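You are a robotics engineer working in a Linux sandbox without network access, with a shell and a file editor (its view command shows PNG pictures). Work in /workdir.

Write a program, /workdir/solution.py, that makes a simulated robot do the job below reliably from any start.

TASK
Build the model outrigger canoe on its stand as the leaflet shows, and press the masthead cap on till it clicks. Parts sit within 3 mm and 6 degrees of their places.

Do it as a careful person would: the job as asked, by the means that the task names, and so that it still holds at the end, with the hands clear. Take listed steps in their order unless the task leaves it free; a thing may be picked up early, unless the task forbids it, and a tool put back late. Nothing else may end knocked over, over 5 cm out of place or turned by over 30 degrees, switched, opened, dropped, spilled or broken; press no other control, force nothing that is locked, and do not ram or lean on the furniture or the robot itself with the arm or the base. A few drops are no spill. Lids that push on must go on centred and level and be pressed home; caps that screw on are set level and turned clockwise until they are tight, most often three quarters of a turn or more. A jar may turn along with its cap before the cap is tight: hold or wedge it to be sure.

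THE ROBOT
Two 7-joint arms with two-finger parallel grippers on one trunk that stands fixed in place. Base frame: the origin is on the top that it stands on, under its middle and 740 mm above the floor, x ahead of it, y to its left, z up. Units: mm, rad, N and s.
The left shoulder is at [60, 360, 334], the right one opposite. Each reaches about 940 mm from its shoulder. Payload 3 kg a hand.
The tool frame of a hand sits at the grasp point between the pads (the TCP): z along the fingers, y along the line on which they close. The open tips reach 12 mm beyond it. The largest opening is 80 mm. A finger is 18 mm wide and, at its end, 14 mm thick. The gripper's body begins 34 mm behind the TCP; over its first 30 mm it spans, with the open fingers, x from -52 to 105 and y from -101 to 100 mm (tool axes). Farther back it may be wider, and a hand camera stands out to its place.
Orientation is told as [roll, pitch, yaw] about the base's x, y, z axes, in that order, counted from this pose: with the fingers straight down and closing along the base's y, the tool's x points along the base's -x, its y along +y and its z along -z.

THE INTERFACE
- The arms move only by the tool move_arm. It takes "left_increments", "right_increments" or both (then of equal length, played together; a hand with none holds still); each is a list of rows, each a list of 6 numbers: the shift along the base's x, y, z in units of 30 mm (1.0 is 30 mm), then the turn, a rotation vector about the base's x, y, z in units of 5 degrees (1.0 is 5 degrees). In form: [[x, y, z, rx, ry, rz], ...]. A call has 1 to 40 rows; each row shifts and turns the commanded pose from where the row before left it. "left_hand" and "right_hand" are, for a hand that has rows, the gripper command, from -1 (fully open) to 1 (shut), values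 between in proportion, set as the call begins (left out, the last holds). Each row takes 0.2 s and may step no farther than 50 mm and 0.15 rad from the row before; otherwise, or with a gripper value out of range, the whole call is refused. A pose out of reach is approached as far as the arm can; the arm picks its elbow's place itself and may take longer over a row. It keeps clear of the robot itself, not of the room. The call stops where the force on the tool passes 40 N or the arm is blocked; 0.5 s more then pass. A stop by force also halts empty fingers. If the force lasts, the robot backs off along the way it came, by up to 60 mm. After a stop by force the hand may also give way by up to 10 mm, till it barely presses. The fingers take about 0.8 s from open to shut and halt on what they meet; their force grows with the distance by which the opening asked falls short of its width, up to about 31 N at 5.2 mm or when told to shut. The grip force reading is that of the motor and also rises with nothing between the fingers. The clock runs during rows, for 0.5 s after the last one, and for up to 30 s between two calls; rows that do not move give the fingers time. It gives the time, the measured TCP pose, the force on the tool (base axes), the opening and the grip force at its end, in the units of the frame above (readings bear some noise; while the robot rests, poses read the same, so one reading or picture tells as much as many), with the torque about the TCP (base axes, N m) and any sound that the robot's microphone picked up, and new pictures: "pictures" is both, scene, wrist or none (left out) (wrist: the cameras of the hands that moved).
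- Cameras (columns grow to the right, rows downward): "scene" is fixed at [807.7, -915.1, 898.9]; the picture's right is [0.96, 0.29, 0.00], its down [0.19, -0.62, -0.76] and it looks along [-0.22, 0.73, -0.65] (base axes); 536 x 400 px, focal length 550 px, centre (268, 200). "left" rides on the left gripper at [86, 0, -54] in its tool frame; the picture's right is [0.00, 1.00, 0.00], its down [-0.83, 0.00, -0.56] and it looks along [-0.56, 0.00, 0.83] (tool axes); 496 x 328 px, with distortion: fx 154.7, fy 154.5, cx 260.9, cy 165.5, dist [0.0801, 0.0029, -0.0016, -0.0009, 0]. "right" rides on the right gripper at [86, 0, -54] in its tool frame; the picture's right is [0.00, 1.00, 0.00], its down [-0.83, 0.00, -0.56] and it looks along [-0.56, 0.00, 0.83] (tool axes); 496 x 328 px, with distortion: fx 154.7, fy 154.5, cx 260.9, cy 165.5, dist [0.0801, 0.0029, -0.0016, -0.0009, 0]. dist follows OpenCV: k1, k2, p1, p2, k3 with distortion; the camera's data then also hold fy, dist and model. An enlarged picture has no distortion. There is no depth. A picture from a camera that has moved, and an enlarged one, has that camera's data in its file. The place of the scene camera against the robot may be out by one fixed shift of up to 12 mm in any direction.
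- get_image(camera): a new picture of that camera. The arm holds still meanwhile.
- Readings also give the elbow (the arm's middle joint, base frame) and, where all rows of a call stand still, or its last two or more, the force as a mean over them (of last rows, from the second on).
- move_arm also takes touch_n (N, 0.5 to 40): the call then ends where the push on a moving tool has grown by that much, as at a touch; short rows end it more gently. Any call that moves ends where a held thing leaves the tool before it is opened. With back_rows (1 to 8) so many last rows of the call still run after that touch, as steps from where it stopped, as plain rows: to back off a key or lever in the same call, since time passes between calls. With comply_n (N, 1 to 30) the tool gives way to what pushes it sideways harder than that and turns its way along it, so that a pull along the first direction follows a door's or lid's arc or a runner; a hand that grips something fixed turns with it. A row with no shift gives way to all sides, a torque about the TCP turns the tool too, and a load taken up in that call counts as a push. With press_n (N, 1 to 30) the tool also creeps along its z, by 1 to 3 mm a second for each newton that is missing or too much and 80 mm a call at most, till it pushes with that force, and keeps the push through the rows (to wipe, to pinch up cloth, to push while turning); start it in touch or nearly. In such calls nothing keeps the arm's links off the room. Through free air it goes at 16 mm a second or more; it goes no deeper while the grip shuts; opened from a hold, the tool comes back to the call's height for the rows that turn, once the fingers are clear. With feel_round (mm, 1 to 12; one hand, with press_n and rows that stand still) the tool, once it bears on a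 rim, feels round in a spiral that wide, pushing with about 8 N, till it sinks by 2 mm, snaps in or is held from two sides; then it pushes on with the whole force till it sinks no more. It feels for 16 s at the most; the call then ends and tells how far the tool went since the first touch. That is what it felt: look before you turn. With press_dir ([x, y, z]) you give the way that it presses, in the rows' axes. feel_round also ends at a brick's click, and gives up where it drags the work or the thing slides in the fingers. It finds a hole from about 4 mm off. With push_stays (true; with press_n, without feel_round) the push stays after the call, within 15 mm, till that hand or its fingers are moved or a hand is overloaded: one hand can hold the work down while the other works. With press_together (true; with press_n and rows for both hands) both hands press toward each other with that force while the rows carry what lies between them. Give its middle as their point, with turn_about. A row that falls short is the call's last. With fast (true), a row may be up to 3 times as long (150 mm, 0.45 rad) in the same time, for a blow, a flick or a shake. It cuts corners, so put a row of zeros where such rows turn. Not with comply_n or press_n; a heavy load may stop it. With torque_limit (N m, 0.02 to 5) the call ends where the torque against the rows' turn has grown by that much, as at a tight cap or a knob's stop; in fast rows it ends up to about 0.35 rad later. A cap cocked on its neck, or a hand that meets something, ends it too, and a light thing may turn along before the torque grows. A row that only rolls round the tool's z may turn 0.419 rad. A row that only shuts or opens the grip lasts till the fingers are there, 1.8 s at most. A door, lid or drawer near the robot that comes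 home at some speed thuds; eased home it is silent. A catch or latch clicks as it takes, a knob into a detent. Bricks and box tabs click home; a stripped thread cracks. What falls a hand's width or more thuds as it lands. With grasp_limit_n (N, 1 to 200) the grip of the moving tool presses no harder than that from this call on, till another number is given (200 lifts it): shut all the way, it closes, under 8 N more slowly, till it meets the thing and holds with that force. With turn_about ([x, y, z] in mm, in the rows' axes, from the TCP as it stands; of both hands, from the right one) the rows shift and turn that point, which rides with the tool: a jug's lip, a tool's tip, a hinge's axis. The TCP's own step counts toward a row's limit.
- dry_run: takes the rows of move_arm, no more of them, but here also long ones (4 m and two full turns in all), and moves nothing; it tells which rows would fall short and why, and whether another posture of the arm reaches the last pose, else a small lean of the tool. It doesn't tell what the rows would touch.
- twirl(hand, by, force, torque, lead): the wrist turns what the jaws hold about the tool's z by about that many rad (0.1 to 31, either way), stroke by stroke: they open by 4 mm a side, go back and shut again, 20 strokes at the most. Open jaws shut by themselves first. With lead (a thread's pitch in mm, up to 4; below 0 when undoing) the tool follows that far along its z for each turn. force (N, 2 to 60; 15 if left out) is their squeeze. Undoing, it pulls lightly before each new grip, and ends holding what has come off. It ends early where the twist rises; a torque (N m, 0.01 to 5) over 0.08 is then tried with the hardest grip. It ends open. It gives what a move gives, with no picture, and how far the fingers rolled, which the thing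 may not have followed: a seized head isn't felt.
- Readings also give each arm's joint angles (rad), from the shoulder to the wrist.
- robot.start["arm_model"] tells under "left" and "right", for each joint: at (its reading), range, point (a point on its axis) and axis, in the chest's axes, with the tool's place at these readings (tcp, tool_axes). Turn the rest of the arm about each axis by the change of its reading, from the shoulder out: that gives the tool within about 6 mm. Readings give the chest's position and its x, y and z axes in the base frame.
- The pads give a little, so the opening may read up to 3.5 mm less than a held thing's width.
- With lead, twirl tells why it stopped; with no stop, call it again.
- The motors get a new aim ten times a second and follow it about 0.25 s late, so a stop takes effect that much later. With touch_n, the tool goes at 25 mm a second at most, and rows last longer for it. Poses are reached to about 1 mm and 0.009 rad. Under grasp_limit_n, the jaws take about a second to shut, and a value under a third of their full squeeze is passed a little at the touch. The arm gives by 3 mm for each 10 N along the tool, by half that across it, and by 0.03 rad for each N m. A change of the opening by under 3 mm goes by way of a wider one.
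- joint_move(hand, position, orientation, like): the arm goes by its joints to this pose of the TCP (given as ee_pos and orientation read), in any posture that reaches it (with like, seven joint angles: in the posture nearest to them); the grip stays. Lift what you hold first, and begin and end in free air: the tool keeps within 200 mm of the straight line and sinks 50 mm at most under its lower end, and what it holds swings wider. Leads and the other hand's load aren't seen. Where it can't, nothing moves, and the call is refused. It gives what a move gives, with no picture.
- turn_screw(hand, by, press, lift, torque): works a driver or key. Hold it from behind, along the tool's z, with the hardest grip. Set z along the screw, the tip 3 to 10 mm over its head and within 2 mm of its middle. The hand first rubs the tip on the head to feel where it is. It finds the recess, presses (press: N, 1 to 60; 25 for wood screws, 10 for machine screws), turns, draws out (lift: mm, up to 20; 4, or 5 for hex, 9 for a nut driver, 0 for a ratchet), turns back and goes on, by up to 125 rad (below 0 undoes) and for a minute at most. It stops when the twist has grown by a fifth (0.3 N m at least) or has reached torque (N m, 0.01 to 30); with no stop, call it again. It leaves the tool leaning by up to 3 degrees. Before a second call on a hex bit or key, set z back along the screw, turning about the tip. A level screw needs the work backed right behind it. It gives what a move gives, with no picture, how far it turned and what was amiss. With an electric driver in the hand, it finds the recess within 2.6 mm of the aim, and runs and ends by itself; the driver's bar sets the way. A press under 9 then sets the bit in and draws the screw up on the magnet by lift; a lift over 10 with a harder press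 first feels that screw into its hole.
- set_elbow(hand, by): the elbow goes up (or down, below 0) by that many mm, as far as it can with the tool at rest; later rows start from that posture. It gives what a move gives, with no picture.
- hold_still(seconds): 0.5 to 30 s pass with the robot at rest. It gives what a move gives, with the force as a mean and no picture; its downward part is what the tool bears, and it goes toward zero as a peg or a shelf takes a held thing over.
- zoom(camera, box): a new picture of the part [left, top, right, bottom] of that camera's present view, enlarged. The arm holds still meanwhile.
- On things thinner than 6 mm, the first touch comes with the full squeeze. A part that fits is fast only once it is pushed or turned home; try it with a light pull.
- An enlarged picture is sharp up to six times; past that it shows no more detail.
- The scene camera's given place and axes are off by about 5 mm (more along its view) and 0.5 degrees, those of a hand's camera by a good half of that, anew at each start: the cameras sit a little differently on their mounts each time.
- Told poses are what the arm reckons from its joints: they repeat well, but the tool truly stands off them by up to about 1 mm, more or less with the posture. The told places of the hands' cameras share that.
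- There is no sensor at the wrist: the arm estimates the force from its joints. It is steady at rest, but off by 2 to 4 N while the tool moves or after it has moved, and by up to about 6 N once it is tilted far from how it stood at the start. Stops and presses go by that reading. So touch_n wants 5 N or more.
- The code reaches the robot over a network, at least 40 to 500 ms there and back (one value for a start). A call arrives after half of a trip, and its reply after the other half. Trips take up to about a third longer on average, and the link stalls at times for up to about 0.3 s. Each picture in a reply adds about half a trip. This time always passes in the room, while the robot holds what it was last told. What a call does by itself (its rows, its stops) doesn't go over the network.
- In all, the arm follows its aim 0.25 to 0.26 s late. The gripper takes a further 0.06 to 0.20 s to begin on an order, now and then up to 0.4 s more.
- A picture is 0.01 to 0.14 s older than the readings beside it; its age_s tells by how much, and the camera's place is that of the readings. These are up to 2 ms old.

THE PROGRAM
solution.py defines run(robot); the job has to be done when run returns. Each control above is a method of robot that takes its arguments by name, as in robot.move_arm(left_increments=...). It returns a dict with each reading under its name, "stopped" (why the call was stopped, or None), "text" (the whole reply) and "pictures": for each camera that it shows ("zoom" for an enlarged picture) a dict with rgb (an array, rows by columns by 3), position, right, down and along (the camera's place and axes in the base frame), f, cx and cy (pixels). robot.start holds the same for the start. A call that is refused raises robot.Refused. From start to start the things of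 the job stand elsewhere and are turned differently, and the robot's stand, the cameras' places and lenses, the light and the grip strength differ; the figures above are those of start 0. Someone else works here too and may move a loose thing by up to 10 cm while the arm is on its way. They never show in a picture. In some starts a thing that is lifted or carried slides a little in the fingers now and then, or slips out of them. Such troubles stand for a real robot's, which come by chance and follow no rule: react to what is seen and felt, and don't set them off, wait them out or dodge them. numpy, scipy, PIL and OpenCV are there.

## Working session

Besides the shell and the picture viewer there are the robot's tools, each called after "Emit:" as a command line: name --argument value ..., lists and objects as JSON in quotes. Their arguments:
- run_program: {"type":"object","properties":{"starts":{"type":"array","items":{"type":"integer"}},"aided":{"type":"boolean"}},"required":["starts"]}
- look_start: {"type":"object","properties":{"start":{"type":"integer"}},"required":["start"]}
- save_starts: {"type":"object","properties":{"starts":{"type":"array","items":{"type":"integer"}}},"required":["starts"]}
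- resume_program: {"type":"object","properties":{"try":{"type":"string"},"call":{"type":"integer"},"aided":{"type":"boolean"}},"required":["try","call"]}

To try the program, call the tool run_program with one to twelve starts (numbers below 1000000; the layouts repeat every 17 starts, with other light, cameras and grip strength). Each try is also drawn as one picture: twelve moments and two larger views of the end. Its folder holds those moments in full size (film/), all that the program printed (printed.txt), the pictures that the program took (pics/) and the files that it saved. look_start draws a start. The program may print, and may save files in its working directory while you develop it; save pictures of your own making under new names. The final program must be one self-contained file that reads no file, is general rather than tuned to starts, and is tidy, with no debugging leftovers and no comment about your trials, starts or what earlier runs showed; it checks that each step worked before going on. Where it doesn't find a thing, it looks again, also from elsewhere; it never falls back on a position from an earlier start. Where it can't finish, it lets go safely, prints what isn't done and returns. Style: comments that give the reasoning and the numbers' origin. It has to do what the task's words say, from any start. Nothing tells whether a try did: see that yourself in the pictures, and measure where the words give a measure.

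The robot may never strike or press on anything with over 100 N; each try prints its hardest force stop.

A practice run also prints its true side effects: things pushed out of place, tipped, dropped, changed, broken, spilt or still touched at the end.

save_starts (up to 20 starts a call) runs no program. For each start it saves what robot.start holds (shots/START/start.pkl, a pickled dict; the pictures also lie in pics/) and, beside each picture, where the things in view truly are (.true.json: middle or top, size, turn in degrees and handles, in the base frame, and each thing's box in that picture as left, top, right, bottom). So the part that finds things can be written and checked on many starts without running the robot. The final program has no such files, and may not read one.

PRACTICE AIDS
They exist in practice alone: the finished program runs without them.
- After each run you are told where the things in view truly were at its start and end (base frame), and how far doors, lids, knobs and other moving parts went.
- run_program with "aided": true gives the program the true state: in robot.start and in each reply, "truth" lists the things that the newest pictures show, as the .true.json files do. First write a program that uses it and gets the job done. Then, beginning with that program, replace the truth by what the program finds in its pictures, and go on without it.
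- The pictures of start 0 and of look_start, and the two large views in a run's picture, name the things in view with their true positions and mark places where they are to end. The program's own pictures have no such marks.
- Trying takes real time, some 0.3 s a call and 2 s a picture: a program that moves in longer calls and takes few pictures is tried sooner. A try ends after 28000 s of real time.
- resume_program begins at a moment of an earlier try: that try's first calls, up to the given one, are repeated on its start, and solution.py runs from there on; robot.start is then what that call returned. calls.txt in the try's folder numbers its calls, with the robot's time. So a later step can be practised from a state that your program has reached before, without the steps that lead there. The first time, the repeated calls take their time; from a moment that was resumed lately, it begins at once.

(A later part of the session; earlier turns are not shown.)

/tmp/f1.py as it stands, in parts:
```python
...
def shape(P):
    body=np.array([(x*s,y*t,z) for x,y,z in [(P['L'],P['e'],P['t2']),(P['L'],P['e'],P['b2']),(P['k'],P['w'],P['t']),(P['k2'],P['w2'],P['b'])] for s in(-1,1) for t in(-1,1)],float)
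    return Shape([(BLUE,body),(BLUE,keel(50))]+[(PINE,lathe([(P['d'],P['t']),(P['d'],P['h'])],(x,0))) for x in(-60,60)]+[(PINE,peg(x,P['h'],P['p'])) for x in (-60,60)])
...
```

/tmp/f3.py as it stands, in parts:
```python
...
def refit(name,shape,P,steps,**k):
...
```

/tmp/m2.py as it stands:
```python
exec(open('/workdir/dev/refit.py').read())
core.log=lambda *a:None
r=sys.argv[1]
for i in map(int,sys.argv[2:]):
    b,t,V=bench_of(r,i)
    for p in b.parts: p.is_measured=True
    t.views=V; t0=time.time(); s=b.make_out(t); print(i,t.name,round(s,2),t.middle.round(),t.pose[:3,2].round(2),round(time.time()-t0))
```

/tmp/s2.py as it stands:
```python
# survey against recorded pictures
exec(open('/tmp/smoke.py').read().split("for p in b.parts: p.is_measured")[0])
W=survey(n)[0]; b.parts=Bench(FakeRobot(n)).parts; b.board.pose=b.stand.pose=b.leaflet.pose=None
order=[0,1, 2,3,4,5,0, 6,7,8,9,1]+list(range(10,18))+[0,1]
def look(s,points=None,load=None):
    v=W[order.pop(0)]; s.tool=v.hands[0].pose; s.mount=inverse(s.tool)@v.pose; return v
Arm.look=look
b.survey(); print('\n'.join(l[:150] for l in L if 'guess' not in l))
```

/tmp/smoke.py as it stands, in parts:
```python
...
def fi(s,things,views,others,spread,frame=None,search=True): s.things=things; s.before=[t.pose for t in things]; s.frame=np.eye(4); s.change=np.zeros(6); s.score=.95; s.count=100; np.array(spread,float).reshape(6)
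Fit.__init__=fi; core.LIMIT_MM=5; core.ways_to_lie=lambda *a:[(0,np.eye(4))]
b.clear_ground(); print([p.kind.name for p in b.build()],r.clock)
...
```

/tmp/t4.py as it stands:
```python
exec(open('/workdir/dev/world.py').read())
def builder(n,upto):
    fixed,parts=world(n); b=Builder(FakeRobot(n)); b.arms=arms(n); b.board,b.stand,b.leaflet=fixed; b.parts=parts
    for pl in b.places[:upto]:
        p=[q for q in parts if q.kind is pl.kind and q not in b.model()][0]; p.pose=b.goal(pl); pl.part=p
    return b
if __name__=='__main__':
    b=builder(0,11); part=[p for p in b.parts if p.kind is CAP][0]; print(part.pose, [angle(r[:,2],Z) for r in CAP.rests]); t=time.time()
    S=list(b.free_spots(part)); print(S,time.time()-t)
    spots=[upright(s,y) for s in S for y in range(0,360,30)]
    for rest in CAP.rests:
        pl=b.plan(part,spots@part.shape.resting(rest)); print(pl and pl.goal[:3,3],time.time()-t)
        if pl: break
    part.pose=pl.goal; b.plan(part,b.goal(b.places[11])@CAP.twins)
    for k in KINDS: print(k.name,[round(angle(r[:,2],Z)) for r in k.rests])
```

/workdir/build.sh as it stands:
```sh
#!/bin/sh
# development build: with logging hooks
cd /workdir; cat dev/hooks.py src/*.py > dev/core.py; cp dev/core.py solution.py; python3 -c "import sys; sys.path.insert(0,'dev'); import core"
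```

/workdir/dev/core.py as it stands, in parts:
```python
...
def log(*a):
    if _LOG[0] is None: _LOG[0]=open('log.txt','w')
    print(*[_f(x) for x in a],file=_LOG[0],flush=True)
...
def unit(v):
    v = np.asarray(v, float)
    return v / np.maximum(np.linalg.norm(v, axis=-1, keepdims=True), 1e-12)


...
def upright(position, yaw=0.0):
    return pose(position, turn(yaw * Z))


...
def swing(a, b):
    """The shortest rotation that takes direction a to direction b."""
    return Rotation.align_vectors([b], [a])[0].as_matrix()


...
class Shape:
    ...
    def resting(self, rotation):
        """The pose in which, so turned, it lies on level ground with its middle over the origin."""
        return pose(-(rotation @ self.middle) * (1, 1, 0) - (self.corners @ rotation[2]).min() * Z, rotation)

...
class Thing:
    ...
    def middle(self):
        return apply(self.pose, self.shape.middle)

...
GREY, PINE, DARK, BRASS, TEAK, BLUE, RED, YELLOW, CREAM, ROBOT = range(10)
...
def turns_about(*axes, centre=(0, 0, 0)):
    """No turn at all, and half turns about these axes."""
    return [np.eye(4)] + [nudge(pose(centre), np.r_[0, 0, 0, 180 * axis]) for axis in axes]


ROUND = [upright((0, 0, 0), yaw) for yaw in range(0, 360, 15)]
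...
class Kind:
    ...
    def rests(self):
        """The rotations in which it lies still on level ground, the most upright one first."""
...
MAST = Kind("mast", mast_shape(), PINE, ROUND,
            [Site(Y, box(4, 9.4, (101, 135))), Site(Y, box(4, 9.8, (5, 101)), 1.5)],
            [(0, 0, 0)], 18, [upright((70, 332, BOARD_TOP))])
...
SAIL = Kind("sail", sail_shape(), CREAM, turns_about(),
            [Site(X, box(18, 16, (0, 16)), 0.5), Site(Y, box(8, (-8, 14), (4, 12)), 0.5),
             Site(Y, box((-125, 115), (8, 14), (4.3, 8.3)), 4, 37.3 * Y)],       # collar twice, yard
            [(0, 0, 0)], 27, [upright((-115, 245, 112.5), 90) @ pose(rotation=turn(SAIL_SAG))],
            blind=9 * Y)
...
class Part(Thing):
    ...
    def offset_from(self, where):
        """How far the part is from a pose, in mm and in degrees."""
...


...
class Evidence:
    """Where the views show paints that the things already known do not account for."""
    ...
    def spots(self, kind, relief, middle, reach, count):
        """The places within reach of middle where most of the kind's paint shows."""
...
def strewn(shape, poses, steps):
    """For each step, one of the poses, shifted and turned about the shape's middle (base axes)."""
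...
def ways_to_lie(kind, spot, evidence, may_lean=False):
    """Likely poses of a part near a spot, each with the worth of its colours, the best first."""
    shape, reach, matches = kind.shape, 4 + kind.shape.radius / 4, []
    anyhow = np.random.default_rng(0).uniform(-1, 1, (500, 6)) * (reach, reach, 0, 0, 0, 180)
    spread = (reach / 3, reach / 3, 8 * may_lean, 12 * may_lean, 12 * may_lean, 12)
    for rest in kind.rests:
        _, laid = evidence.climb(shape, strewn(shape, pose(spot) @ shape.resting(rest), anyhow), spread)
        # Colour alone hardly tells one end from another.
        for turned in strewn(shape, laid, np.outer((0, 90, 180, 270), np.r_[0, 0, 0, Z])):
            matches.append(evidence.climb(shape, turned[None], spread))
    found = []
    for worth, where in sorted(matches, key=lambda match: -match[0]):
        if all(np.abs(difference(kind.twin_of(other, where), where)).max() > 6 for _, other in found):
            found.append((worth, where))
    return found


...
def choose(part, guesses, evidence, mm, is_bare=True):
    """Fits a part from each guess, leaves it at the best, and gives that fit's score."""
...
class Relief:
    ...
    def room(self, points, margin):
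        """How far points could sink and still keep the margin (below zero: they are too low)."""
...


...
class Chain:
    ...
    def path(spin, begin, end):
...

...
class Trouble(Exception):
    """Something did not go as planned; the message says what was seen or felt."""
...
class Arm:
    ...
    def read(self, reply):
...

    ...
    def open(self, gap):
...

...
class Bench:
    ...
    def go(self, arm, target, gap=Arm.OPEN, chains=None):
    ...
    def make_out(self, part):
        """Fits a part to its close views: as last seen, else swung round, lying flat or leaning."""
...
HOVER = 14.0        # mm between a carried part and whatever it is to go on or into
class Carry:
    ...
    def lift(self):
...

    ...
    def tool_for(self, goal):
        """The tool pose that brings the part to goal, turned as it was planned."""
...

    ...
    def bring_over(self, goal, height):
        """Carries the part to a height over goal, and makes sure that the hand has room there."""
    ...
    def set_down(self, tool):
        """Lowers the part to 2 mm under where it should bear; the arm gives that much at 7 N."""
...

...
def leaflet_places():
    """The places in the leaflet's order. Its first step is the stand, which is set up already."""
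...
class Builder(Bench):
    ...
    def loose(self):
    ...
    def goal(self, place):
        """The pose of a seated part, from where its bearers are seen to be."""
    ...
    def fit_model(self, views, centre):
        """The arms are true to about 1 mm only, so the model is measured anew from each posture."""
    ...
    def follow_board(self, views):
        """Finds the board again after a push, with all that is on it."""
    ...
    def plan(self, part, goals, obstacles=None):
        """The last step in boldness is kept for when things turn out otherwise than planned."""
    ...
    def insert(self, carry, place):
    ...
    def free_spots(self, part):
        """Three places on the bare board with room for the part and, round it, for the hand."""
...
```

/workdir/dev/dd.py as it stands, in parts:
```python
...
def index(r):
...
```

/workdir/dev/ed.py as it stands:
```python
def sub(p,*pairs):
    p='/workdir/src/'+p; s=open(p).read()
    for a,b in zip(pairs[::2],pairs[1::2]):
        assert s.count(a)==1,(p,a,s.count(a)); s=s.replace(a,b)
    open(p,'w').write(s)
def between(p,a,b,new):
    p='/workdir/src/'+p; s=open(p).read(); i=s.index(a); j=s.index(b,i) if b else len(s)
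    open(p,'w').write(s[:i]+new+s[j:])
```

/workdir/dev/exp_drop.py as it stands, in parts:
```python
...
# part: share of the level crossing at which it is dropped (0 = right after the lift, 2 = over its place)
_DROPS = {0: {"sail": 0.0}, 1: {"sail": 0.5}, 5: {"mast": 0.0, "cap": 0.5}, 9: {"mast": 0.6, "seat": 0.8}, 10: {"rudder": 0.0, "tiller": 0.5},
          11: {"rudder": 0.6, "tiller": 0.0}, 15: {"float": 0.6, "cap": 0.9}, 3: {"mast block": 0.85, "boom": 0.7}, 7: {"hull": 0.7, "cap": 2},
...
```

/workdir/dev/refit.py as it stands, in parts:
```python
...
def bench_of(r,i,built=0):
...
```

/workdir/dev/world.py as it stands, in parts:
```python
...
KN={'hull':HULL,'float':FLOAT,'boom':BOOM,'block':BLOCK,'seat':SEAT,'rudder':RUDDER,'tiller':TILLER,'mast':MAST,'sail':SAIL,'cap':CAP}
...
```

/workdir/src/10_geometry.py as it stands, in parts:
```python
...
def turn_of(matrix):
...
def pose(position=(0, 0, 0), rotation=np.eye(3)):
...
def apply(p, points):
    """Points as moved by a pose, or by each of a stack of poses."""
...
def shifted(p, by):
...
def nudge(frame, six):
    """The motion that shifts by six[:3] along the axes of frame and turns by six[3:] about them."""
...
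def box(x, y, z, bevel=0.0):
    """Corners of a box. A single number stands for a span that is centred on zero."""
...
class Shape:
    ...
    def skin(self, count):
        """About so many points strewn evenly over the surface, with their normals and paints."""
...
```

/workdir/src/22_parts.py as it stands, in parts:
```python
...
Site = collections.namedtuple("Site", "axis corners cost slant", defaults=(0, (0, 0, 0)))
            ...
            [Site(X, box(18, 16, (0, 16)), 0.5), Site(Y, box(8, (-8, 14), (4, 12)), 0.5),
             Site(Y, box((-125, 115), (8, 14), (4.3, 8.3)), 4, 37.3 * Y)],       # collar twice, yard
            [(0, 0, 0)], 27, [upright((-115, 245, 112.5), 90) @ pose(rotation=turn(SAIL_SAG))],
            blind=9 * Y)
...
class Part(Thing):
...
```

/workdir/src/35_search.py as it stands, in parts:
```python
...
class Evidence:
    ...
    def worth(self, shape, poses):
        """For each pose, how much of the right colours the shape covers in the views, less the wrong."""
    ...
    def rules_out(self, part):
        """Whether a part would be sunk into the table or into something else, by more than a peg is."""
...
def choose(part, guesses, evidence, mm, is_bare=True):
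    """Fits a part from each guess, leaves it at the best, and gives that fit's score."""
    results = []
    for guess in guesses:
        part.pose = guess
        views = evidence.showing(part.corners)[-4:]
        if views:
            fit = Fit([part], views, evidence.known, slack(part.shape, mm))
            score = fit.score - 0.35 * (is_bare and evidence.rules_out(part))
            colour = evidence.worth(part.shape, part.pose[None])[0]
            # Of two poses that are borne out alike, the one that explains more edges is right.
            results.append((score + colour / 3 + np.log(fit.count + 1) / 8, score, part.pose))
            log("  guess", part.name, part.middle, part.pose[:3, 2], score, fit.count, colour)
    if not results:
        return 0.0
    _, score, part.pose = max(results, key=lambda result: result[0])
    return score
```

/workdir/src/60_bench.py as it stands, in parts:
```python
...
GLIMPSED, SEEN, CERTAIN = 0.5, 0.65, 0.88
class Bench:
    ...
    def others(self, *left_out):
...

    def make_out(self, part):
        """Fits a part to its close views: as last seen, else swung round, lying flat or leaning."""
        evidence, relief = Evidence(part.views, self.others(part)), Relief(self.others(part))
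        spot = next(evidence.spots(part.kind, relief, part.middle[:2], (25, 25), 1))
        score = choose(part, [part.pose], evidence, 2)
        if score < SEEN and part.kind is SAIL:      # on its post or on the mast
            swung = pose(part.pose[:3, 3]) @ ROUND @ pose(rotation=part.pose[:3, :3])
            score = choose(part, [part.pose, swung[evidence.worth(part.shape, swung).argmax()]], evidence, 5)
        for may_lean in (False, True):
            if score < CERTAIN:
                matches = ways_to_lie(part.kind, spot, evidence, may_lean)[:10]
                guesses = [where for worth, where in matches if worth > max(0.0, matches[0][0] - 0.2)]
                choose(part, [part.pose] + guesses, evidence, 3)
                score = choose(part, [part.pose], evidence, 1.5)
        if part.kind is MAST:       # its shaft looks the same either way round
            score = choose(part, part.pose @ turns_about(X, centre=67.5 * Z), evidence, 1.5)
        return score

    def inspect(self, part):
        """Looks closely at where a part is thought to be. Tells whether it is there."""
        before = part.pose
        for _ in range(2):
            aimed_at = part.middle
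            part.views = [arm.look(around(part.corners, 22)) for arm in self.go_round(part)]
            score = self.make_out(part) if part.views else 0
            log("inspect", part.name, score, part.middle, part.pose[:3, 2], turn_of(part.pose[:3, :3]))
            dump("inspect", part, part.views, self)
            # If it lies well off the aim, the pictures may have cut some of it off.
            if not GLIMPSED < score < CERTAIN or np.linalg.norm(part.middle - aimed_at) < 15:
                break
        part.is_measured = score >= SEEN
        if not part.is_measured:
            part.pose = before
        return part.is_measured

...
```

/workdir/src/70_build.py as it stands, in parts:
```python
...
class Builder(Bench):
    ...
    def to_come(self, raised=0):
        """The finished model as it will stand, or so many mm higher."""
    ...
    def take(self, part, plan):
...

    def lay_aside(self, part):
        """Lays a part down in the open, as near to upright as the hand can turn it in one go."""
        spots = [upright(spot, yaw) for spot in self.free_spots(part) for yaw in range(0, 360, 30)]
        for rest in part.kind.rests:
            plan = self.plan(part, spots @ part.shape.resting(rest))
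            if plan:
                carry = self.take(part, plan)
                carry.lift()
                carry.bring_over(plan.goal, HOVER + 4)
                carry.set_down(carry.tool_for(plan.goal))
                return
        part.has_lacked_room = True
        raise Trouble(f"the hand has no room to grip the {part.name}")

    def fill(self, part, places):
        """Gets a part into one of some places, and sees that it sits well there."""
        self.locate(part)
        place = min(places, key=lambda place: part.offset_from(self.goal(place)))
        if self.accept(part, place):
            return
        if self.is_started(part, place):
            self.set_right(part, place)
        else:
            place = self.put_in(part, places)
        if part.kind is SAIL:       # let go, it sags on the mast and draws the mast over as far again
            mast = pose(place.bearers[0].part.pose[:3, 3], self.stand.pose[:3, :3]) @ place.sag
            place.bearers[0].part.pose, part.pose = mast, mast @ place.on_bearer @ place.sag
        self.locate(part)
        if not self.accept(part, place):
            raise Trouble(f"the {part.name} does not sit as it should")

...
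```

```bash
cd /workdir && python3 - <<'EOF'
import sys; sys.path.insert(0,'/workdir/dev')
from ed import *
sub('35_search.py','''            score = fit.score - 0.35 * (is_bare and evidence.rules_out(part))
            colour = evidence.worth(part.shape, part.pose[None])[0]
''','''            colour = evidence.worth(part.shape, part.pose[None])[0]
            # Any spar fits the edges of a known one, but then it accounts for no more pine.
            is_false = evidence.rules_out(part) or (part.kind.paint == PINE and colour < 0.04)
            score = fit.score - 0.35 * (is_bare and is_false)
''')
EOF
./build.sh; cat > /tmp/m3.py <<'EOF'
exec(open('/workdir/dev/refit.py').read())
b,t,V=bench_of('020_start10',127,7); print(len(V),b.board.pose[:3,3]); t0=time.time()
print(b.fit_model(V,b.stand.middle)); b.follow_board(V); print(b.board.pose[:3,3],turn_of(b.board.pose[:3,:3]),b.fit_model(V,b.stand.middle),time.time()-t0)
b,t,V=bench_of('020_start1',89,10); t.has_lacked_room=True; print(t.pose[:3].round(2))
pl=b.plan(t,b.goal(b.places[10])@SAIL.twins); print(pl,time.time()-t0)
b,t,V=bench_of('020_start13',96,9); t.views=V; core.log=lambda *a:None; b.make_out(t); core.log=_plog
pl=b.plan(t,b.goal(b.places[9])@MAST.twins); print(pl,time.time()-t0)
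EOF
(python3 /tmp/m2.py 020_start13 94 95 96 98 99 103 2>&1 | tail -n 6 > /tmp/a.txt & python3 /tmp/m3.py 2>&1 | tail -n 16|cut -c1-220; wait; cat /tmp/a.txt)
```

```text
4 [554.52 -39.74  -0.  ]
model 0.43 940 (-0.22 0.05 -0.16 -0.01 0.00 0.02)
False
followed 0.74 1012 (13.9 0.37 -0.03 -0.02 -0.01 0.11)
model 0.79 991 (0.09 0.03 -0.20 -0.00 -0.00 -0.00)
[568.41 -39.38  -0.03] [-0.03 -0.01  0.15] True 5.22534441947937
[[  0.39  -0.56   0.73 534.51]
 [  0.92   0.26  -0.28  87.46]
 [ -0.03   0.79   0.62  54.68]]
None 6.690949201583862
plan left mast cost 2.72 grip (-2.60 0.00 110.5) 9.40 25.40 25.40 [57.44 (0.00 57.0 -0.00)] [-75.31 (-0.01 -60.0 -0.00)] high 278.22 caution 1 legs 1 1 tries 9 3
<core.Plan object at 0x7f329d8df820> 9.683308124542236
94 mast 0.33 [614.  62.  89.] [ 0.39  0.92 -0.07] 2
95 mast 0.42 [660.  98.  33.] [-0.29 -0.94  0.19] 2
96 mast 0.74 [647. 115.  55.] [ 0.48  0.75 -0.45] 2
98 mast 0.59 [644. 130.  29.] [ 0.75  0.66 -0.01] 1
99 mast 0.67 [642. 106.  62.] [ 0.51  0.74 -0.44] 2
103 mast 0.57 [641. 125.  32.] [0.76 0.65 0.02] 2
```

```bash
cd /workdir && python3 - <<'EOF'
import sys; sys.path.insert(0,'/workdir/dev')
from ed import *
sub('35_search.py','''    anyhow = np.random.default_rng(0).uniform(-1, 1, (500, 6)) * (reach, reach, 0, 0, 0, 180)
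''','''    high, tilt, count = (30 + shape.radius / 3, 50, 3000) if may_lean else (0, 0, 500)
    anyhow = np.random.default_rng(0).uniform((-reach, -reach, 0, -tilt, -tilt, -180),
                                              (reach, reach, high, tilt, tilt, 180), (count, 6))
''')
EOF
cp dev/core.py /tmp/core_old.py; cat > /tmp/m4.py <<'EOF'
exec(open('/workdir/dev/refit.py').read())
core.log=lambda *a:None
rng=np.random.default_rng(0); out=[]; seen=set()
for r in sorted(glob.glob('/workdir/runs/020_*')+glob.glob('/workdir/runs/019_*')):
    if 'start10' in r: continue
    L=open(r+'/log.txt').read().split('\n')
    for a,c in zip(L,L[1:]):
        if a.startswith('inspect') and float(a.split('(')[0].split()[-1])>=.8:
            zz=abs(float(a.split('(')[2].split(')')[0].split()[2])); i=int(c.split()[1]); key=(r,a.split()[1],round(zz,1))
            if .2<zz<.97 and key not in seen or ('020_start13' in r and i in(96,99,103)):
                seen.add(key); b,t,V=bench_of(r.split('/')[-1],i); t.views=V; true=t.pose
                if t.kind is MAST and '020_start13' in r: true=true@turns_about(X,centre=67.5*Z)[1] if i<90 else pose((646,115,56)-81*unit((.48,.75,-.45)),swing(Z,(.48,.75,-.45)))
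                t.pose=true; t.pose=upright((*(t.middle[:2]+rng.normal(size=2)*5),12),rng.uniform(0,360))@t.shape.resting(t.kind.rests[0])
                s=b.make_out(t); e=t.offset_from(true); out.append(f'{r[-2:]}#{i} {t.name[-5:]} {s:.2f}'+('' if e[0]<3 and e[1]<5 else f' WRONG {e[0]:.0f}/{e[1]:.0f}'))
print('; '.join(out))
EOF
python3 /tmp/m4.py 2>&1 | tail -n 3 > /tmp/a.txt & sleep 8; ./build.sh; time python3 /tmp/m4.py 2>&1 | tail -n 3; wait; echo OLD; cat /tmp/a.txt
```

```text
38#58 block 0.88; 40#58 block 0.97; 42#57 block 0.89; 49#2 block 0.88; 50#59 block 0.94; 53#50 seat 0.98; t0#98 cap 0.96; t1#43 seat 0.98; t1#89 sail 0.68 WRONG 19/18; 13#85 mast 0.75 WRONG 19/16; 13#96 mast 0.75 WRONG 147/177; 13#99 mast 0.97 WRONG 162/177; 13#103 mast 0.46 WRONG 162/149; 14#45 seat 0.98; 15#55 block 0.95; 16#14 float 0.95; 16#72 block 0.95; t5#57 block 0.97; t7#12 hull 0.97; t7#61 block 0.92; t9#45 seat 0.98; t9#58 block 0.90
OLD
38#58 block 0.83; 40#58 block 0.97; 42#57 block 0.89; 49#2 block 0.88; 50#59 block 0.94; 53#50 seat 0.98; t0#98 cap 0.96; t1#43 seat 0.98; t1#89 sail 0.68 WRONG 19/18; 13#85 mast 0.93; 13#96 mast 0.52 WRONG 90/41; 13#99 mast 0.61 WRONG 91/31; 13#103 mast 0.52 WRONG 67/24; 14#45 seat 0.98; 15#55 block 0.95; 16#14 float 0.95; 16#72 block 0.95; t5#57 block 0.97; t7#12 hull 0.97; t7#61 block 0.91; t9#45 seat 0.98; t9#58 block 0.89
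real	0m39.285s
user	1m17.650s
sys	0m0.652s
```

```bash
cd /workdir && python3 - <<'EOF'
import sys; sys.path.insert(0,'/workdir/dev')
from ed import *
between('60_bench.py','    def make_out','        if part.kind is MAST:',
'''    def other_guesses(self, part, evidence):
        """Sets of poses for a part that is not as last seen: swung round, lying flat or leaning."""
        spot = next(evidence.spots(part.kind, Relief(evidence.known), part.middle[:2], (25, 25), 1))
        if part.kind is SAIL:       # on its post or on the mast
            swung = pose(part.pose[:3, 3]) @ ROUND @ pose(rotation=part.pose[:3, :3])
            yield [swung[evidence.worth(part.shape, swung).argmax()]], 5
        for may_lean in (False, True):
            matches = ways_to_lie(part.kind, spot, evidence, may_lean)[:10]
            yield [where for worth, where in matches if worth > max(0.0, matches[0][0] - 0.2)], 3
        # A fit may have stuck where it suits only one of the views.
        for shakes in np.random.default_rng(0).normal(size=(2, 10, 6)):
            yield list(strewn(part.shape, part.pose, shakes * np.repeat((part.shape.radius / 9, 9), 3))), 5

    def make_out(self, part):
        """Fits a part to its close views, and gives the score."""
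        evidence = Evidence(part.views, self.others(part))
        score, further = choose(part, [part.pose], evidence, 2), self.other_guesses(part, evidence)
        for guesses, mm in further if score < CERTAIN else []:
            choose(part, [part.pose] + guesses, evidence, mm)
            score = choose(part, [part.pose], evidence, 1.5)
            if score >= CERTAIN:
                break
''')
EOF
./build.sh; sed -i "s/pose((646,115,56)-81\*unit((.48,.75,-.45)),swing(Z,(.48,.75,-.45)))/pose((646,115,56)+81*unit((.48,.75,-.45)),swing(Z,(-.48,-.75,.45)))/" /tmp/m4.py;  time python3 /tmp/m4.py 2>&1 | tail -n 3
```

```text
38#58 block 0.87; 40#58 block 0.97; 42#57 block 0.89; 49#2 block 0.88; 50#59 block 0.95; 53#50 seat 0.98; t0#98 cap 0.96; t1#43 seat 0.98; t1#89 sail 0.91; 13#85 mast 0.92; 13#96 mast 0.92 WRONG 5/3; 13#99 mast 0.97 WRONG 5/3; 13#103 mast 0.87 WRONG 157/177; 14#45 seat 0.98; 15#55 block 0.95; 16#14 float 0.95; 16#72 block 0.95; t5#57 block 0.97; t7#12 hull 0.97; t7#61 block 0.91; t9#45 seat 0.98; t9#58 block 0.90
real	0m46.651s
user	0m49.888s
sys	0m0.518s
```

```bash
cd /workdir && python3 - <<'EOF'
import sys; sys.path.insert(0,'/workdir/dev')
from ed import *
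sub('60_bench.py','if not GLIMPSED < score < CERTAIN or np','if score < GLIMPSED or np')
EOF
./build.sh; cat > /tmp/t16.py <<'EOF'
exec(open('/tmp/t4.py').read().split("if __name__")[0])
core.log=lambda *a:None
def aside(b,part):
    spots=[upright(sp,y) for sp in b.free_spots(part) for y in range(0,360,30)]
    for rest in part.kind.rests:
        q=b.plan(part,spots@part.shape.resting(rest))
        if q: return q
def settle(shape,p,R,rng):
    sk=np.vstack([shape.skin(1500)[0],shape.corners])
    def drop(p): return shifted(p,-R.room(apply(p,sk),0)*Z)
    p=drop(p)
    for k in range(900):
        c=apply(p,shape.centre_of_mass); q=drop(nudge(pose(c),rng.normal(size=6)*(.5,.5,0,3,3,.7)*rng.uniform(.1,1))@p)
        if apply(q,shape.centre_of_mass)[2]<c[2]-.02: p=q
    return p
kind=KN[sys.argv[1]]; rng=np.random.default_rng(int(sys.argv[2])); res=collections.Counter(); t0=time.time()
while time.time()-t0<float(sys.argv[3]):
    n=int(rng.integers(17)); upto=[p.kind for p in leaflet_places()].index(kind)
    b=builder(n,upto); part=[p for p in b.loose() if p.kind is kind][-1]; R=Relief(b.others(part)); g=b.goal(b.places[upto])
    s=rng.uniform(0,1); c=(part.middle*(1-s)+s*g[:3,3]+rng.normal(size=3)*30)
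    p=upright(c,rng.uniform(0,360))@kind.shape.resting(kind.rests[rng.integers(len(kind.rests))])
    part.pose=settle(kind.shape,p,R,rng)
    if part.middle[2]>95: continue
    desc=f'{n} {(part.middle-b.board.pose[:3,3]).round()} up {part.pose[2,:3].round(1)}'; r=''; t=time.time()
    for k in range(5):
        pl=b.plan(part,g@kind.twins)
        if pl: r+=f'ok'; desc+=f' {pl.cost:.1f}'; break
        q=aside(b,part)
        if q: r+='a'; part.pose=q.goal; desc+=f' a{q.cost:.1f}'
        elif part.has_lacked_room: r+='STUCK'; break
        part.has_lacked_room=True
    res[r]+=1
    if 'ok' not in r or len(sys.argv)>4: print(desc,r,round(time.time()-t),flush=True)
print(sorted(res.items()))
EOF
(python3 /tmp/t16.py sail 0 300 v 2>&1 | tail -n 25 > /tmp/a.txt & python3 /tmp/t16.py mast 0 300 2>&1 | tail -n 12; wait; cat /tmp/a.txt)
```

```text
8 [ 35. 241.  17.] up [-1.  0. -0.] STUCK 6
8 [ 33. 374.   5.] up [-1.  0. -0.] STUCK 6
8 [ 51. 187.  17.] up [-1.  0. -0.] STUCK 6
13 [100. 310.  17.] up [-0.9 -0.4 -0. ] a0.3 a0.2 a0.2 a0.2 a0.2 aaaaa 26
10 [ 60. 172.  17.] up [-1.  -0.1 -0. ] STUCK 5
12 [ -5. 144.  22.] up [-0.9  0.3  0.1] STUCK 5
0 [ 60. 354.  17.] up [-1.  -0.1 -0. ] a0.3 a0.3 a0.3 a0.3 a0.3 aaaaa 19
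13 [  5. 166.  17.] up [-1.  -0.1 -0. ] a2.1 a1.8 a1.8 a1.8 aaaa 10
4 [ 39. 193.  25.] up [-1. -0. -0.] a1.7 a1.7 a1.7 a1.7 a1.7 aaaaa 8
13 [ 45. 174.  17.] up [-1.  0. -0.] a1.9 a0.2 a0.2 a0.2 a0.2 aaaaa 19
2 [ 16. 152.  22.] up [0.  1.  0.1] a1.8 a1.8 a1.8 a1.8 a1.8 aaaaa 9
[('STUCK', 6), ('aaaa', 1), ('aaaaa', 6), ('aok', 6), ('ok', 113)]
14 [-52. 185.  85.] up [-0.4 -0.9  0.1] a1.5 a1.0 a1.0 a1.0 a1.0 aaaaa 38
9 [-76. 237.  24.] up [0.2 1.  0. ] STUCK 10
6 [-56. 193.  38.] up [ 0.1 -1.   0.1] a1.2 a1.1 a1.1 a1.1 a1.1 aaaaa 26
15 [-93. 174.  78.] up [-0.3 -0.8 -0.4] a1.5 a0.9 a0.9 a0.9 a0.9 aaaaa 24
14 [-45. 185.  27.] up [ 0.  -1.   0.1] a1.5 3.0 aok 4
11 [16. 80. 73.] up [-0.1  1.  -0.1] STUCK 8
5 [-28.  98.  47.] up [-0.5  0.8 -0.2] STUCK 7
12 [-83. 181.  23.] up [0.  1.  0.2] STUCK 7
5 [-81. 186.  28.] up [-0. -1.  0.] a1.1 a1.0 a1.0 a1.0 a1.0 aaaaa 18
2 [-80. 233.  23.] up [0.  1.  0.2] STUCK 7
13 [-54. 187.  24.] up [0.1 1.  0.1] STUCK 7
14 [ 27. 102.  58.] up [ 0.1  0.9 -0.5] STUCK 7
6 [-19. 153.  48.] up [ 0.   0.9 -0.4] STUCK 9
4 [-50. 153.  37.] up [0.3 1.  0. ] STUCK 9
8 [-26. 132.  23.] up [ 0. -1.  0.] a2.8 a1.2 a1.0 a1.0 a1.0 aaaaa 21
1 [ 20. 116.  87.] up [-0.2 -1.  -0.1] a1.2 a0.9 a0.9 a0.9 a0.9 aaaaa 24
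5 [ 7. 74. 88.] up [-0. -1. -0.] a1.2 a1.1 a1.1 a1.1 a1.1 aaaaa 18
10 [  2. 101.  53.] up [-0.   0.8  0.6] 9.7 ok 1
6 [43. 67. 88.] up [-0. -1. -0.] a2.1 a1.0 a1.0 a1.0 a1.0 aaaaa 19
7 [  5. 137.  68.] up [ 0.4 -0.9 -0.1] 3.2 ok 0
0 [ 5. 57. 90.] up [0.6 0.7 0.3] 8.7 ok 0
13 [100.  63.  86.] up [0.2 0.9 0.4] 7.3 ok 0
14 [ 0. 96. 87.] up [-0.1 -1.  -0.1] a1.9 a0.9 a0.9 a0.9 a0.9 aaaaa 21
1 [-56. 138.  55.] up [ 0.  -0.9 -0.4] a1.3 a1.0 a1.0 a1.0 a1.0 aaaaa 20
[('STUCK', 9), ('aaaaa', 10), ('aok', 1), ('ok', 4)]
```

```bash
cd /workdir && for r in 11 16; do sed -n '/FORCED/,$p' runs/020_start$r/log.txt | grep -E "^inspect|FORCED|^plan|TROUBLE|   !" | head -n 18 | cut -c1-150; done
```

```text
FORCED DROP rudder (478.0 -204.8 95.5)
TROUBLE the rudder has slipped out of the fingers
inspect rudder 0.91 (461.9 -157.5 17.9) (0.09 0.99 0.09) (-84.6 4.17 -4.26)
inspect rudder 0.96 (461.8 -157.5 18.0) (0.10 0.99 0.09) (-84.9 4.22 -4.27)
plan right rudder cost 2.21 grip (-6.00 -9.77 10.4) 24.00 40.00 40.00 [84.49 (0.21 -27.5 0.00)] [90.00 (0.00 -27.7 0.00)] high 54.66 caution 1 legs 1 
TROUBLE no grip on the rudder suited its place, so it was laid down anew
inspect rudder 0.92 (431.1 -152.8 17.8) (0.00 1.00 0.09) (-85.0 0.18 0.16)
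plan right rudder cost 1.52 grip (-6.00 -9.97 12.6) 24.00 40.00 40.00 [89.97 (0.22 -12.5 0.00)] [90.00 (0.00 -12.7 0.00)] high 55.06 caution 1 legs 1 
TROUBLE no grip on the rudder suited its place, so it was laid down anew
inspect rudder 0.96 (432.2 -152.2 18.1) (0.01 1.00 0.09) (-85.0 0.51 -0.37)
plan right rudder cost 1.52 grip (-6.00 -8.50 13.0) 24.00 40.00 40.00 [89.43 (0.12 -4.97 -0.00)] [60.00 (-0.00 -5.19 -0.00)] high 53.62 caution 1 legs
TROUBLE no grip on the rudder suited its place, so it was laid down anew
inspect rudder 0.93 (436.7 -154.9 17.9) (0.50 0.86 0.09) (-83.0 21.7 -24.9)
plan right rudder cost 3.97 grip (-6.00 -9.60 17.5) 24.00 40.00 40.00 [59.69 (-0.78 24.9 -0.00)] [179.94 (0.03 -60.0 -0.00)] high 132.13 caution 1 leg
inspect rudder 0.96 (559.7 -159.0 69.4) (0.00 -0.06 1.00) (2.86 -2.54 90.3)
inspect tiller 0.95 (635.5 -148.6 25.4) (-0.01 0.00 1.00) (-0.45 -0.27 89.8)
plan right tiller cost 2.34 grip (-4.15 0.00 16.8) 13.00 29.00 29.00 [-90.06 (0.47 22.4 0.00)] [-89.92 (-0.12 25.9 0.00)] high 135.01 caution 1 legs 1
FORCED DROP tiller (636.1 -148.8 48.4)
FORCED DROP float (640.4 10.8 123.5)
TROUBLE the float has slipped out of the fingers
inspect float 0.95 (601.4 10.4 32.5) (-0.97 -0.06 -0.24) (81.5 -76.2 -59.8)
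inspect float 0.96 (601.4 10.7 32.0) (-0.98 -0.06 -0.21) (80.0 -74.9 -60.7)
plan left float cost 3.43 grip (60.0 -7.40 29.2) 10.00 20.00 26.00 [3.75 (0.00 3.08 0.00)] [-0.00 (-0.00 45.5 -0.00)] high 210.19 caution 1 legs 1 1 t
TROUBLE no grip on the float suited its place, so it was laid down anew
inspect float 0.97 (392.9 56.8 26.0) (-0.97 -0.02 0.23) (-59.2 -59.9 76.0)
plan left float cost 4.22 grip (60.0 -8.77 32.9) 10.00 17.00 26.00 [0.93 (-0.26 35.7 -0.00)] [60.00 (-0.00 53.0 -0.00)] high 224.76 caution 0.60 legs 
TROUBLE no grip on the float suited its place, so it was laid down anew
inspect float 0.92 (425.8 -173.4 21.7) (-0.52 -0.86 0.01) (86.9 -24.2 -24.3)
plan right float cost 5.45 grip (60.0 8.60 39.5) 10.00 17.00 20.00 [59.02 (-0.10 -29.3 0.00)] [-30.00 (-0.00 60.0 -0.00)] high 129.92 caution 1 legs 1
TROUBLE no grip on the float suited its place, so it was laid down anew
inspect float 0.95 (421.7 -163.2 40.5) (-0.01 0.01 1.00) (0.34 -0.78 -112.8)
plan right float cost 1.07 grip (-33.8 0.00 22.0) 20.00 36.00 36.00 [67.18 (-0.71 0.13 -0.00)] [90.27 (0.01 0.00 -0.00)] high 112.11 caution 1 legs 1 
inspect float 0.98 (479.7 10.2 52.2) (0.01 -0.00 1.00) (0.64 0.23 90.4)
inspect float 0.97 (570.0 290.2 41.1) (-0.00 0.00 1.00) (-0.05 -0.16 0.11)
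plan left float cost 1.93 grip (60.0 1.50 33.0) 10.00 26.00 26.00 [-89.89 (0.16 -0.05 0.00)] [0.30 (0.01 0.02 -0.00)] high 120.42 caution 1 legs 1 1 t
inspect float 0.98 (639.7 9.73 52.5) (-0.01 -0.00 1.00) (0.56 -0.42 -90.2)
```

```bash
cd /workdir && head -16 src/10_geometry.py && python3 - <<'EOF'
import sys; sys.path.insert(0,'/workdir/dev')
from ed import *
between('70_build.py','    def lay_aside','    def fill(',
'''    def plan_aside(self, part):
        """A way into the open, as near to upright as the hand can turn the part in one go.

        If it can be done, the part is laid so that some grip will then suit its place."""
        spots = [upright(spot, yaw) for spot in self.free_spots(part) for yaw in range(0, 360, 30)]
        goals = next(thing.pose for thing in self.to_come() if thing.shape is part.shape) @ part.kind.twins
        laid, first = Part(part.kind), None
        for rest in part.kind.rests:
            poses = spots @ part.shape.resting(rest)
            while len(poses) and (plan := self.plan(part, poses)):
                laid.pose, first, poses = plan.goal, first or plan, np.delete(poses, plan.goal_index, 0)
                if self.plan(laid, goals, self.others(part)):
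                    return plan
            if first:
                break
        return first

    def lay_aside(self, part):
        plan = self.plan_aside(part)
        if not plan:
            part.has_lacked_room = True
            raise Trouble(f"the hand has no room to grip the {part.name}")
        carry = self.take(part, plan)
        carry.lift()
        carry.bring_over(plan.goal, HOVER + 4)
        carry.set_down(carry.tool_for(plan.goal))

''')
sub('22_parts.py','''
             Site(Y, box((-125, 115), (8, 14), (4.3, 8.3)), 4, 37.3 * Y)],       # collar twice, yard''','''
             # If it has fallen on its collar: across the yard, or by either bare end of that.
             Site(Y, box((-125, 115), (8, 14), (4.3, 8.3)), 4, 37.3 * Y),
             *[Site(Z, box(x, (9, 13), (3.3, 9.3)), 4, 37.3 * Y) for x in ((118, 136), (-149, -131))]],''')
EOF
./build.sh; sed -i 's/q=aside(b,part)/q=b.plan_aside(part)/' /tmp/t16.py; (python3 /tmp/t16.py sail 0 400 v 2>&1 | tail -n 32 > /tmp/a.txt & python3 /tmp/t16.py mast 0 200 2>&1 | tail -n 7;  python3 /tmp/t16.py rudder 0 200 2>&1 | tail -n 7; wait; cat /tmp/a.txt)
```

```text
import collections
import contextlib
import functools
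import itertools
import re

import cv2
import numpy as np
from scipy.optimize import least_squares
from scipy.spatial import ConvexHull
from scipy.spatial.transform import Rotation

# ----------------------------------------------------------------------------------------------
# Poses: 4 x 4 matrices in the base frame, lengths in mm, angles in degrees.
# ----------------------------------------------------------------------------------------------

14 [22. 46. 73.] up [-0.9 -0.3 -0. ] STUCK 5
8 [ 35. 241.  17.] up [-1.  0. -0.] STUCK 5
8 [ 33. 374.   5.] up [-1.  0. -0.] STUCK 5
8 [ 51. 187.  17.] up [-1.  0. -0.] STUCK 5
10 [ 60. 172.  17.] up [-1.  -0.1 -0. ] STUCK 5
12 [ -5. 144.  22.] up [-0.9  0.3  0.1] STUCK 5
[('STUCK', 6), ('aok', 8), ('ok', 82)]
Still running in the background as job /tmp/bash_jobs.1000/fd4fe948807c (pid 10653).
```

```bash
cat /tmp/bash_jobs.1000/fd4fe948807c/stdout | tail -n 8; cat /tmp/a.txt; ps aux | grep t16 | head -3
```

```text
14 [22. 46. 73.] up [-0.9 -0.3 -0. ] STUCK 5
8 [ 35. 241.  17.] up [-1.  0. -0.] STUCK 5
8 [ 33. 374.   5.] up [-1.  0. -0.] STUCK 5
8 [ 51. 187.  17.] up [-1.  0. -0.] STUCK 5
10 [ 60. 172.  17.] up [-1.  -0.1 -0. ] STUCK 5
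12 [ -5. 144.  22.] up [-0.9  0.3  0.1] STUCK 5
[('STUCK', 6), ('aok', 8), ('ok', 82)]
15 [ 4. 92. 73.] up [-0.4  0.9  0.4] 14.6 ok 4
1 [ 12. 151.  61.] up [-0.6 -0.8 -0.3] a1.7 4.1 aok 6
15 [-99. 151.  25.] up [ 0.   1.  -0.1] 15.1 ok 0
9 [24. 46. 92.] up [-0.  -1.   0.2] a1.1 3.1 aok 7
8 [47. 42. 94.] up [-0.  -1.   0.2] 11.0 ok 2
7 [-94. 199.  23.] up [ 0. -1.  0.] 4.2 ok 0
16 [-106.  211.   50.] up [-0.  -0.9  0.4] a1.3 3.0 aok 12
10 [-124.  203.   23.] up [0.  1.  0.2] a13.4 7.9 aok 2
4 [-31.  64.  83.] up [-0.1  0.4  0.9] 5.1 ok 0
15 [-84. 131.  54.] up [-0. -1.  0.] a1.1 3.1 aok 21
12 [-33.  80.  80.] up [ 0.6 -0.8  0. ] 3.1 ok 0
16 [-115.  141.   24.] up [-0.1 -1.  -0.2] a1.2 3.2 aok 5
5 [-134.  222.   26.] up [-0.3 -0.9 -0.4] a4.4 3.0 aok 26
3 [-1. 23. 53.] up [ 0.1  0.9 -0.5] a6.8 10.0 aok 2
8 [-64. 207.  90.] up [-0.5 -0.8  0.3] 2.9 ok 0
0 [-10.  19.  75.] up [0.2 1.  0.2] 8.1 ok 0
11 [ 37. 108.  78.] up [0.1 1.  0.2] 9.1 ok 0
2 [-39. 120.  57.] up [-0.   0.8  0.6] 20.2 ok 2
15 [-183.  199.   23.] up [-0.5 -0.7 -0.6] STUCK 15
5 [-25.  66.  87.] up [-0.2 -1.   0.1] 12.9 ok 2
8 [-59. 194.  85.] up [-0.4 -0.9  0.2] 3.8 ok 0
15 [-40. 209.  23.] up [-0.   1.   0.2] 7.7 ok 0
16 [-79. 220.  79.] up [ 0.5  0.8 -0.3] 8.5 ok 0
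15 [-70. 229.  24.] up [-0.1 -1.  -0.2] a1.6 3.4 aok 24
6 [-95. 207.  48.] up [-0.6  0.6 -0.5] 9.8 ok 0
14 [  5. 163.  58.] up [0.5 0.9 0. ] a7.0 10.0 aok 4
0 [-73. 228.  75.] up [ 0.   0.8 -0.6] a7.1 10.1 aok 4
5 [-66. 174.  24.] up [0.1 1.  0.1] 8.3 ok 1
4 [-27.  65.  90.] up [0.8 0.6 0. ] a15.7 8.5 aok 9
11 [-96. 191.  78.] up [-0.4  0.8  0.3] 7.7 ok 1
6 [-1. 56. 88.] up [ 0. -1.  0.] a1.1 3.0 aok 31
[('STUCK', 3), ('aok', 23), ('ok', 33)]
agent    10801  0.0  0.0   4320  2612 ?        S    00:31   0:00 grep t16
```

```bash
cd /workdir && kill -- -$(cat /tmp/bash_jobs.1000/fd4fe948807c/pid); sed -i 's/for k in range(5):/for k in range(3):/' /tmp/t16.py; (timeout 280 python3 /tmp/t16.py rudder 0 200 v > /tmp/a.txt 2>&1 & timeout 280 python3 /tmp/t16.py tiller 0 200 v > /tmp/b.txt 2>&1; wait; tail -n 14 /tmp/a.txt; tail -n 14 /tmp/b.txt)
```

```text
14 [ -61. -239.   18.] up [ 0.  -1.   0.1] 3.1 ok 1
9 [ -85. -260.   47.] up [0. 0. 1.] 0.8 ok 0
6 [ -67. -204.   23.] up [ 0.9  0.  -0.5] a0.5 a3.8 0.6 aaok 78
14 [ 126. -182.   23.] up [0.1 1.  0. ] STUCK 21
9 [ 161. -151.   18.] up [0. 0. 1.] STUCK 19
6 [ 103. -128.   17.] up [-0.1  0.  -1. ] STUCK 20
15 [ 132. -209.   18.] up [-0. -0. -1.] a2.0 a1.7 a1.7 aaa 143
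[('STUCK', 3), ('aaa', 1)]
```

```bash
cd /workdir && python3 /tmp/smoke.py 2 2>&1 | tail -n 5; python3 - <<'EOF'
import re
s=open('/workdir/dev/exp_drop.py').read()
i=s.index('_DROPS = '); j=s.index('_NOW = ')
s=s[:i]+'''_DROPS = {0: {"mast": 0.3, "sail": 0.3}, 1: {"mast": 0.0, "sail": 0.5}, 5: {"rudder": 0.0, "sail": 0.7}, 9: {"mast": 0.8, "sail": 0.15}, 10: {"rudder": 0.3, "sail": 0.9},
          11: {"tiller": 0.5, "sail": 2}, 15: {"mast": 2, "sail": 0.4}, 3: {"mast": 0.5, "sail": 0.25}, 7: {"tiller": 0.8, "sail": 0.6},
          4: {"mast": 0.15, "sail": 0.05}}
'''+s[j:]
open('/workdir/dev/exp_drop.py','w').write(s)
EOF
cat dev/core.py dev/exp_drop.py > solution.py; python3 -c "import solution"
```

```text
    goal = self.goal(place)
  File "/workdir/dev/core.py", line 2119, in goal
    base = first.kind.twin_of(first.pose, self.stand.pose)
           ^^^^^^^^^^
AttributeError: 'NoneType' object has no attribute 'kind'
```

```bash
cd /workdir && python3 /tmp/smoke.py 2 2>&1 | cut -c1-150 | uniq | head -n 16; python3 /tmp/smoke.py 5 2>&1 | cut -c1-150 | tail -n 4
```

```text
no grip on the float suited its place, so it was laid down anew
the boom is nowhere to be seen
['boom', 'boom', 'seat', 'mast block', 'rudder', 'tiller', 'mast', 'sail', 'cap'] 542.1999999999863
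TROUBLE no grip on the float suited its place, so it was laid down anew
TROUBLE the boom is nowhere to be seen
Traceback (most recent call last):
  File "/tmp/smoke.py", line 32, in <module>
    b.places[10].part=None; b.set_right(b.parts[[p.kind for p in b.parts].index(SAIL)],b.places[10]); b.take_stock(b.loose())
                            ~~~~~~~~~~~^^^^^^^^^^^^^^^^^^^^^^^^^^^^^^^^^^^^^^^^^^^^^^^^^^^^^^^^^^^^^
  File "/workdir/dev/core.py", line 2310, in set_right
    goal = self.goal(place)
  File "/workdir/dev/core.py", line 2119, in goal
    base = first.kind.twin_of(first.pose, self.stand.pose)
           ^^^^^^^^^^
AttributeError: 'NoneType' object has no attribute 'kind'
  File "/workdir/dev/core.py", line 2119, in goal
    base = first.kind.twin_of(first.pose, self.stand.pose)
           ^^^^^^^^^^
AttributeError: 'NoneType' object has no attribute 'kind'
```

```bash
cd /workdir && sed -i 's/^Fit.__init__=fi;/Evidence.worth=lambda s,sh,P:np.full(len(P),.3); Fit.__init__=fi;/' /tmp/smoke.py; (python3 /tmp/smoke.py 2 2>&1 | cut -c1-150 | uniq | tail -n 6 > /tmp/a.txt & python3 /tmp/smoke.py 0 2>&1 | cut -c1-150 | tail -n 4; python3 /tmp/s2.py 4 2>&1 | tail -n 3 | cut -c1-150; wait; cat /tmp/a.txt)
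```

```text
no grip on the cap suited its place, so it was laid down anew
[] 476.5999999999815
TROUBLE no grip on the cap suited its place, so it was laid down anew
leads mast block [[0.27 (531.5 -468.6 9.00)] [0.05 (225.9 -594.6 9.00)] [0.28 (531.5 -468.9 9.00)] [0.07 (374.8 -139.6 21.0)]]
leads seat [[0.24 (552.6 -290.4 16.5)]]
leads cap [[0.30 (433.7 -54.6 19.5)] [0.09 (355.8 -286.3 63.5)]]
no grip on the float suited its place, so it was laid down anew
[] 552.1999999999886
TROUBLE no grip on the float suited its place, so it was laid down anew
```

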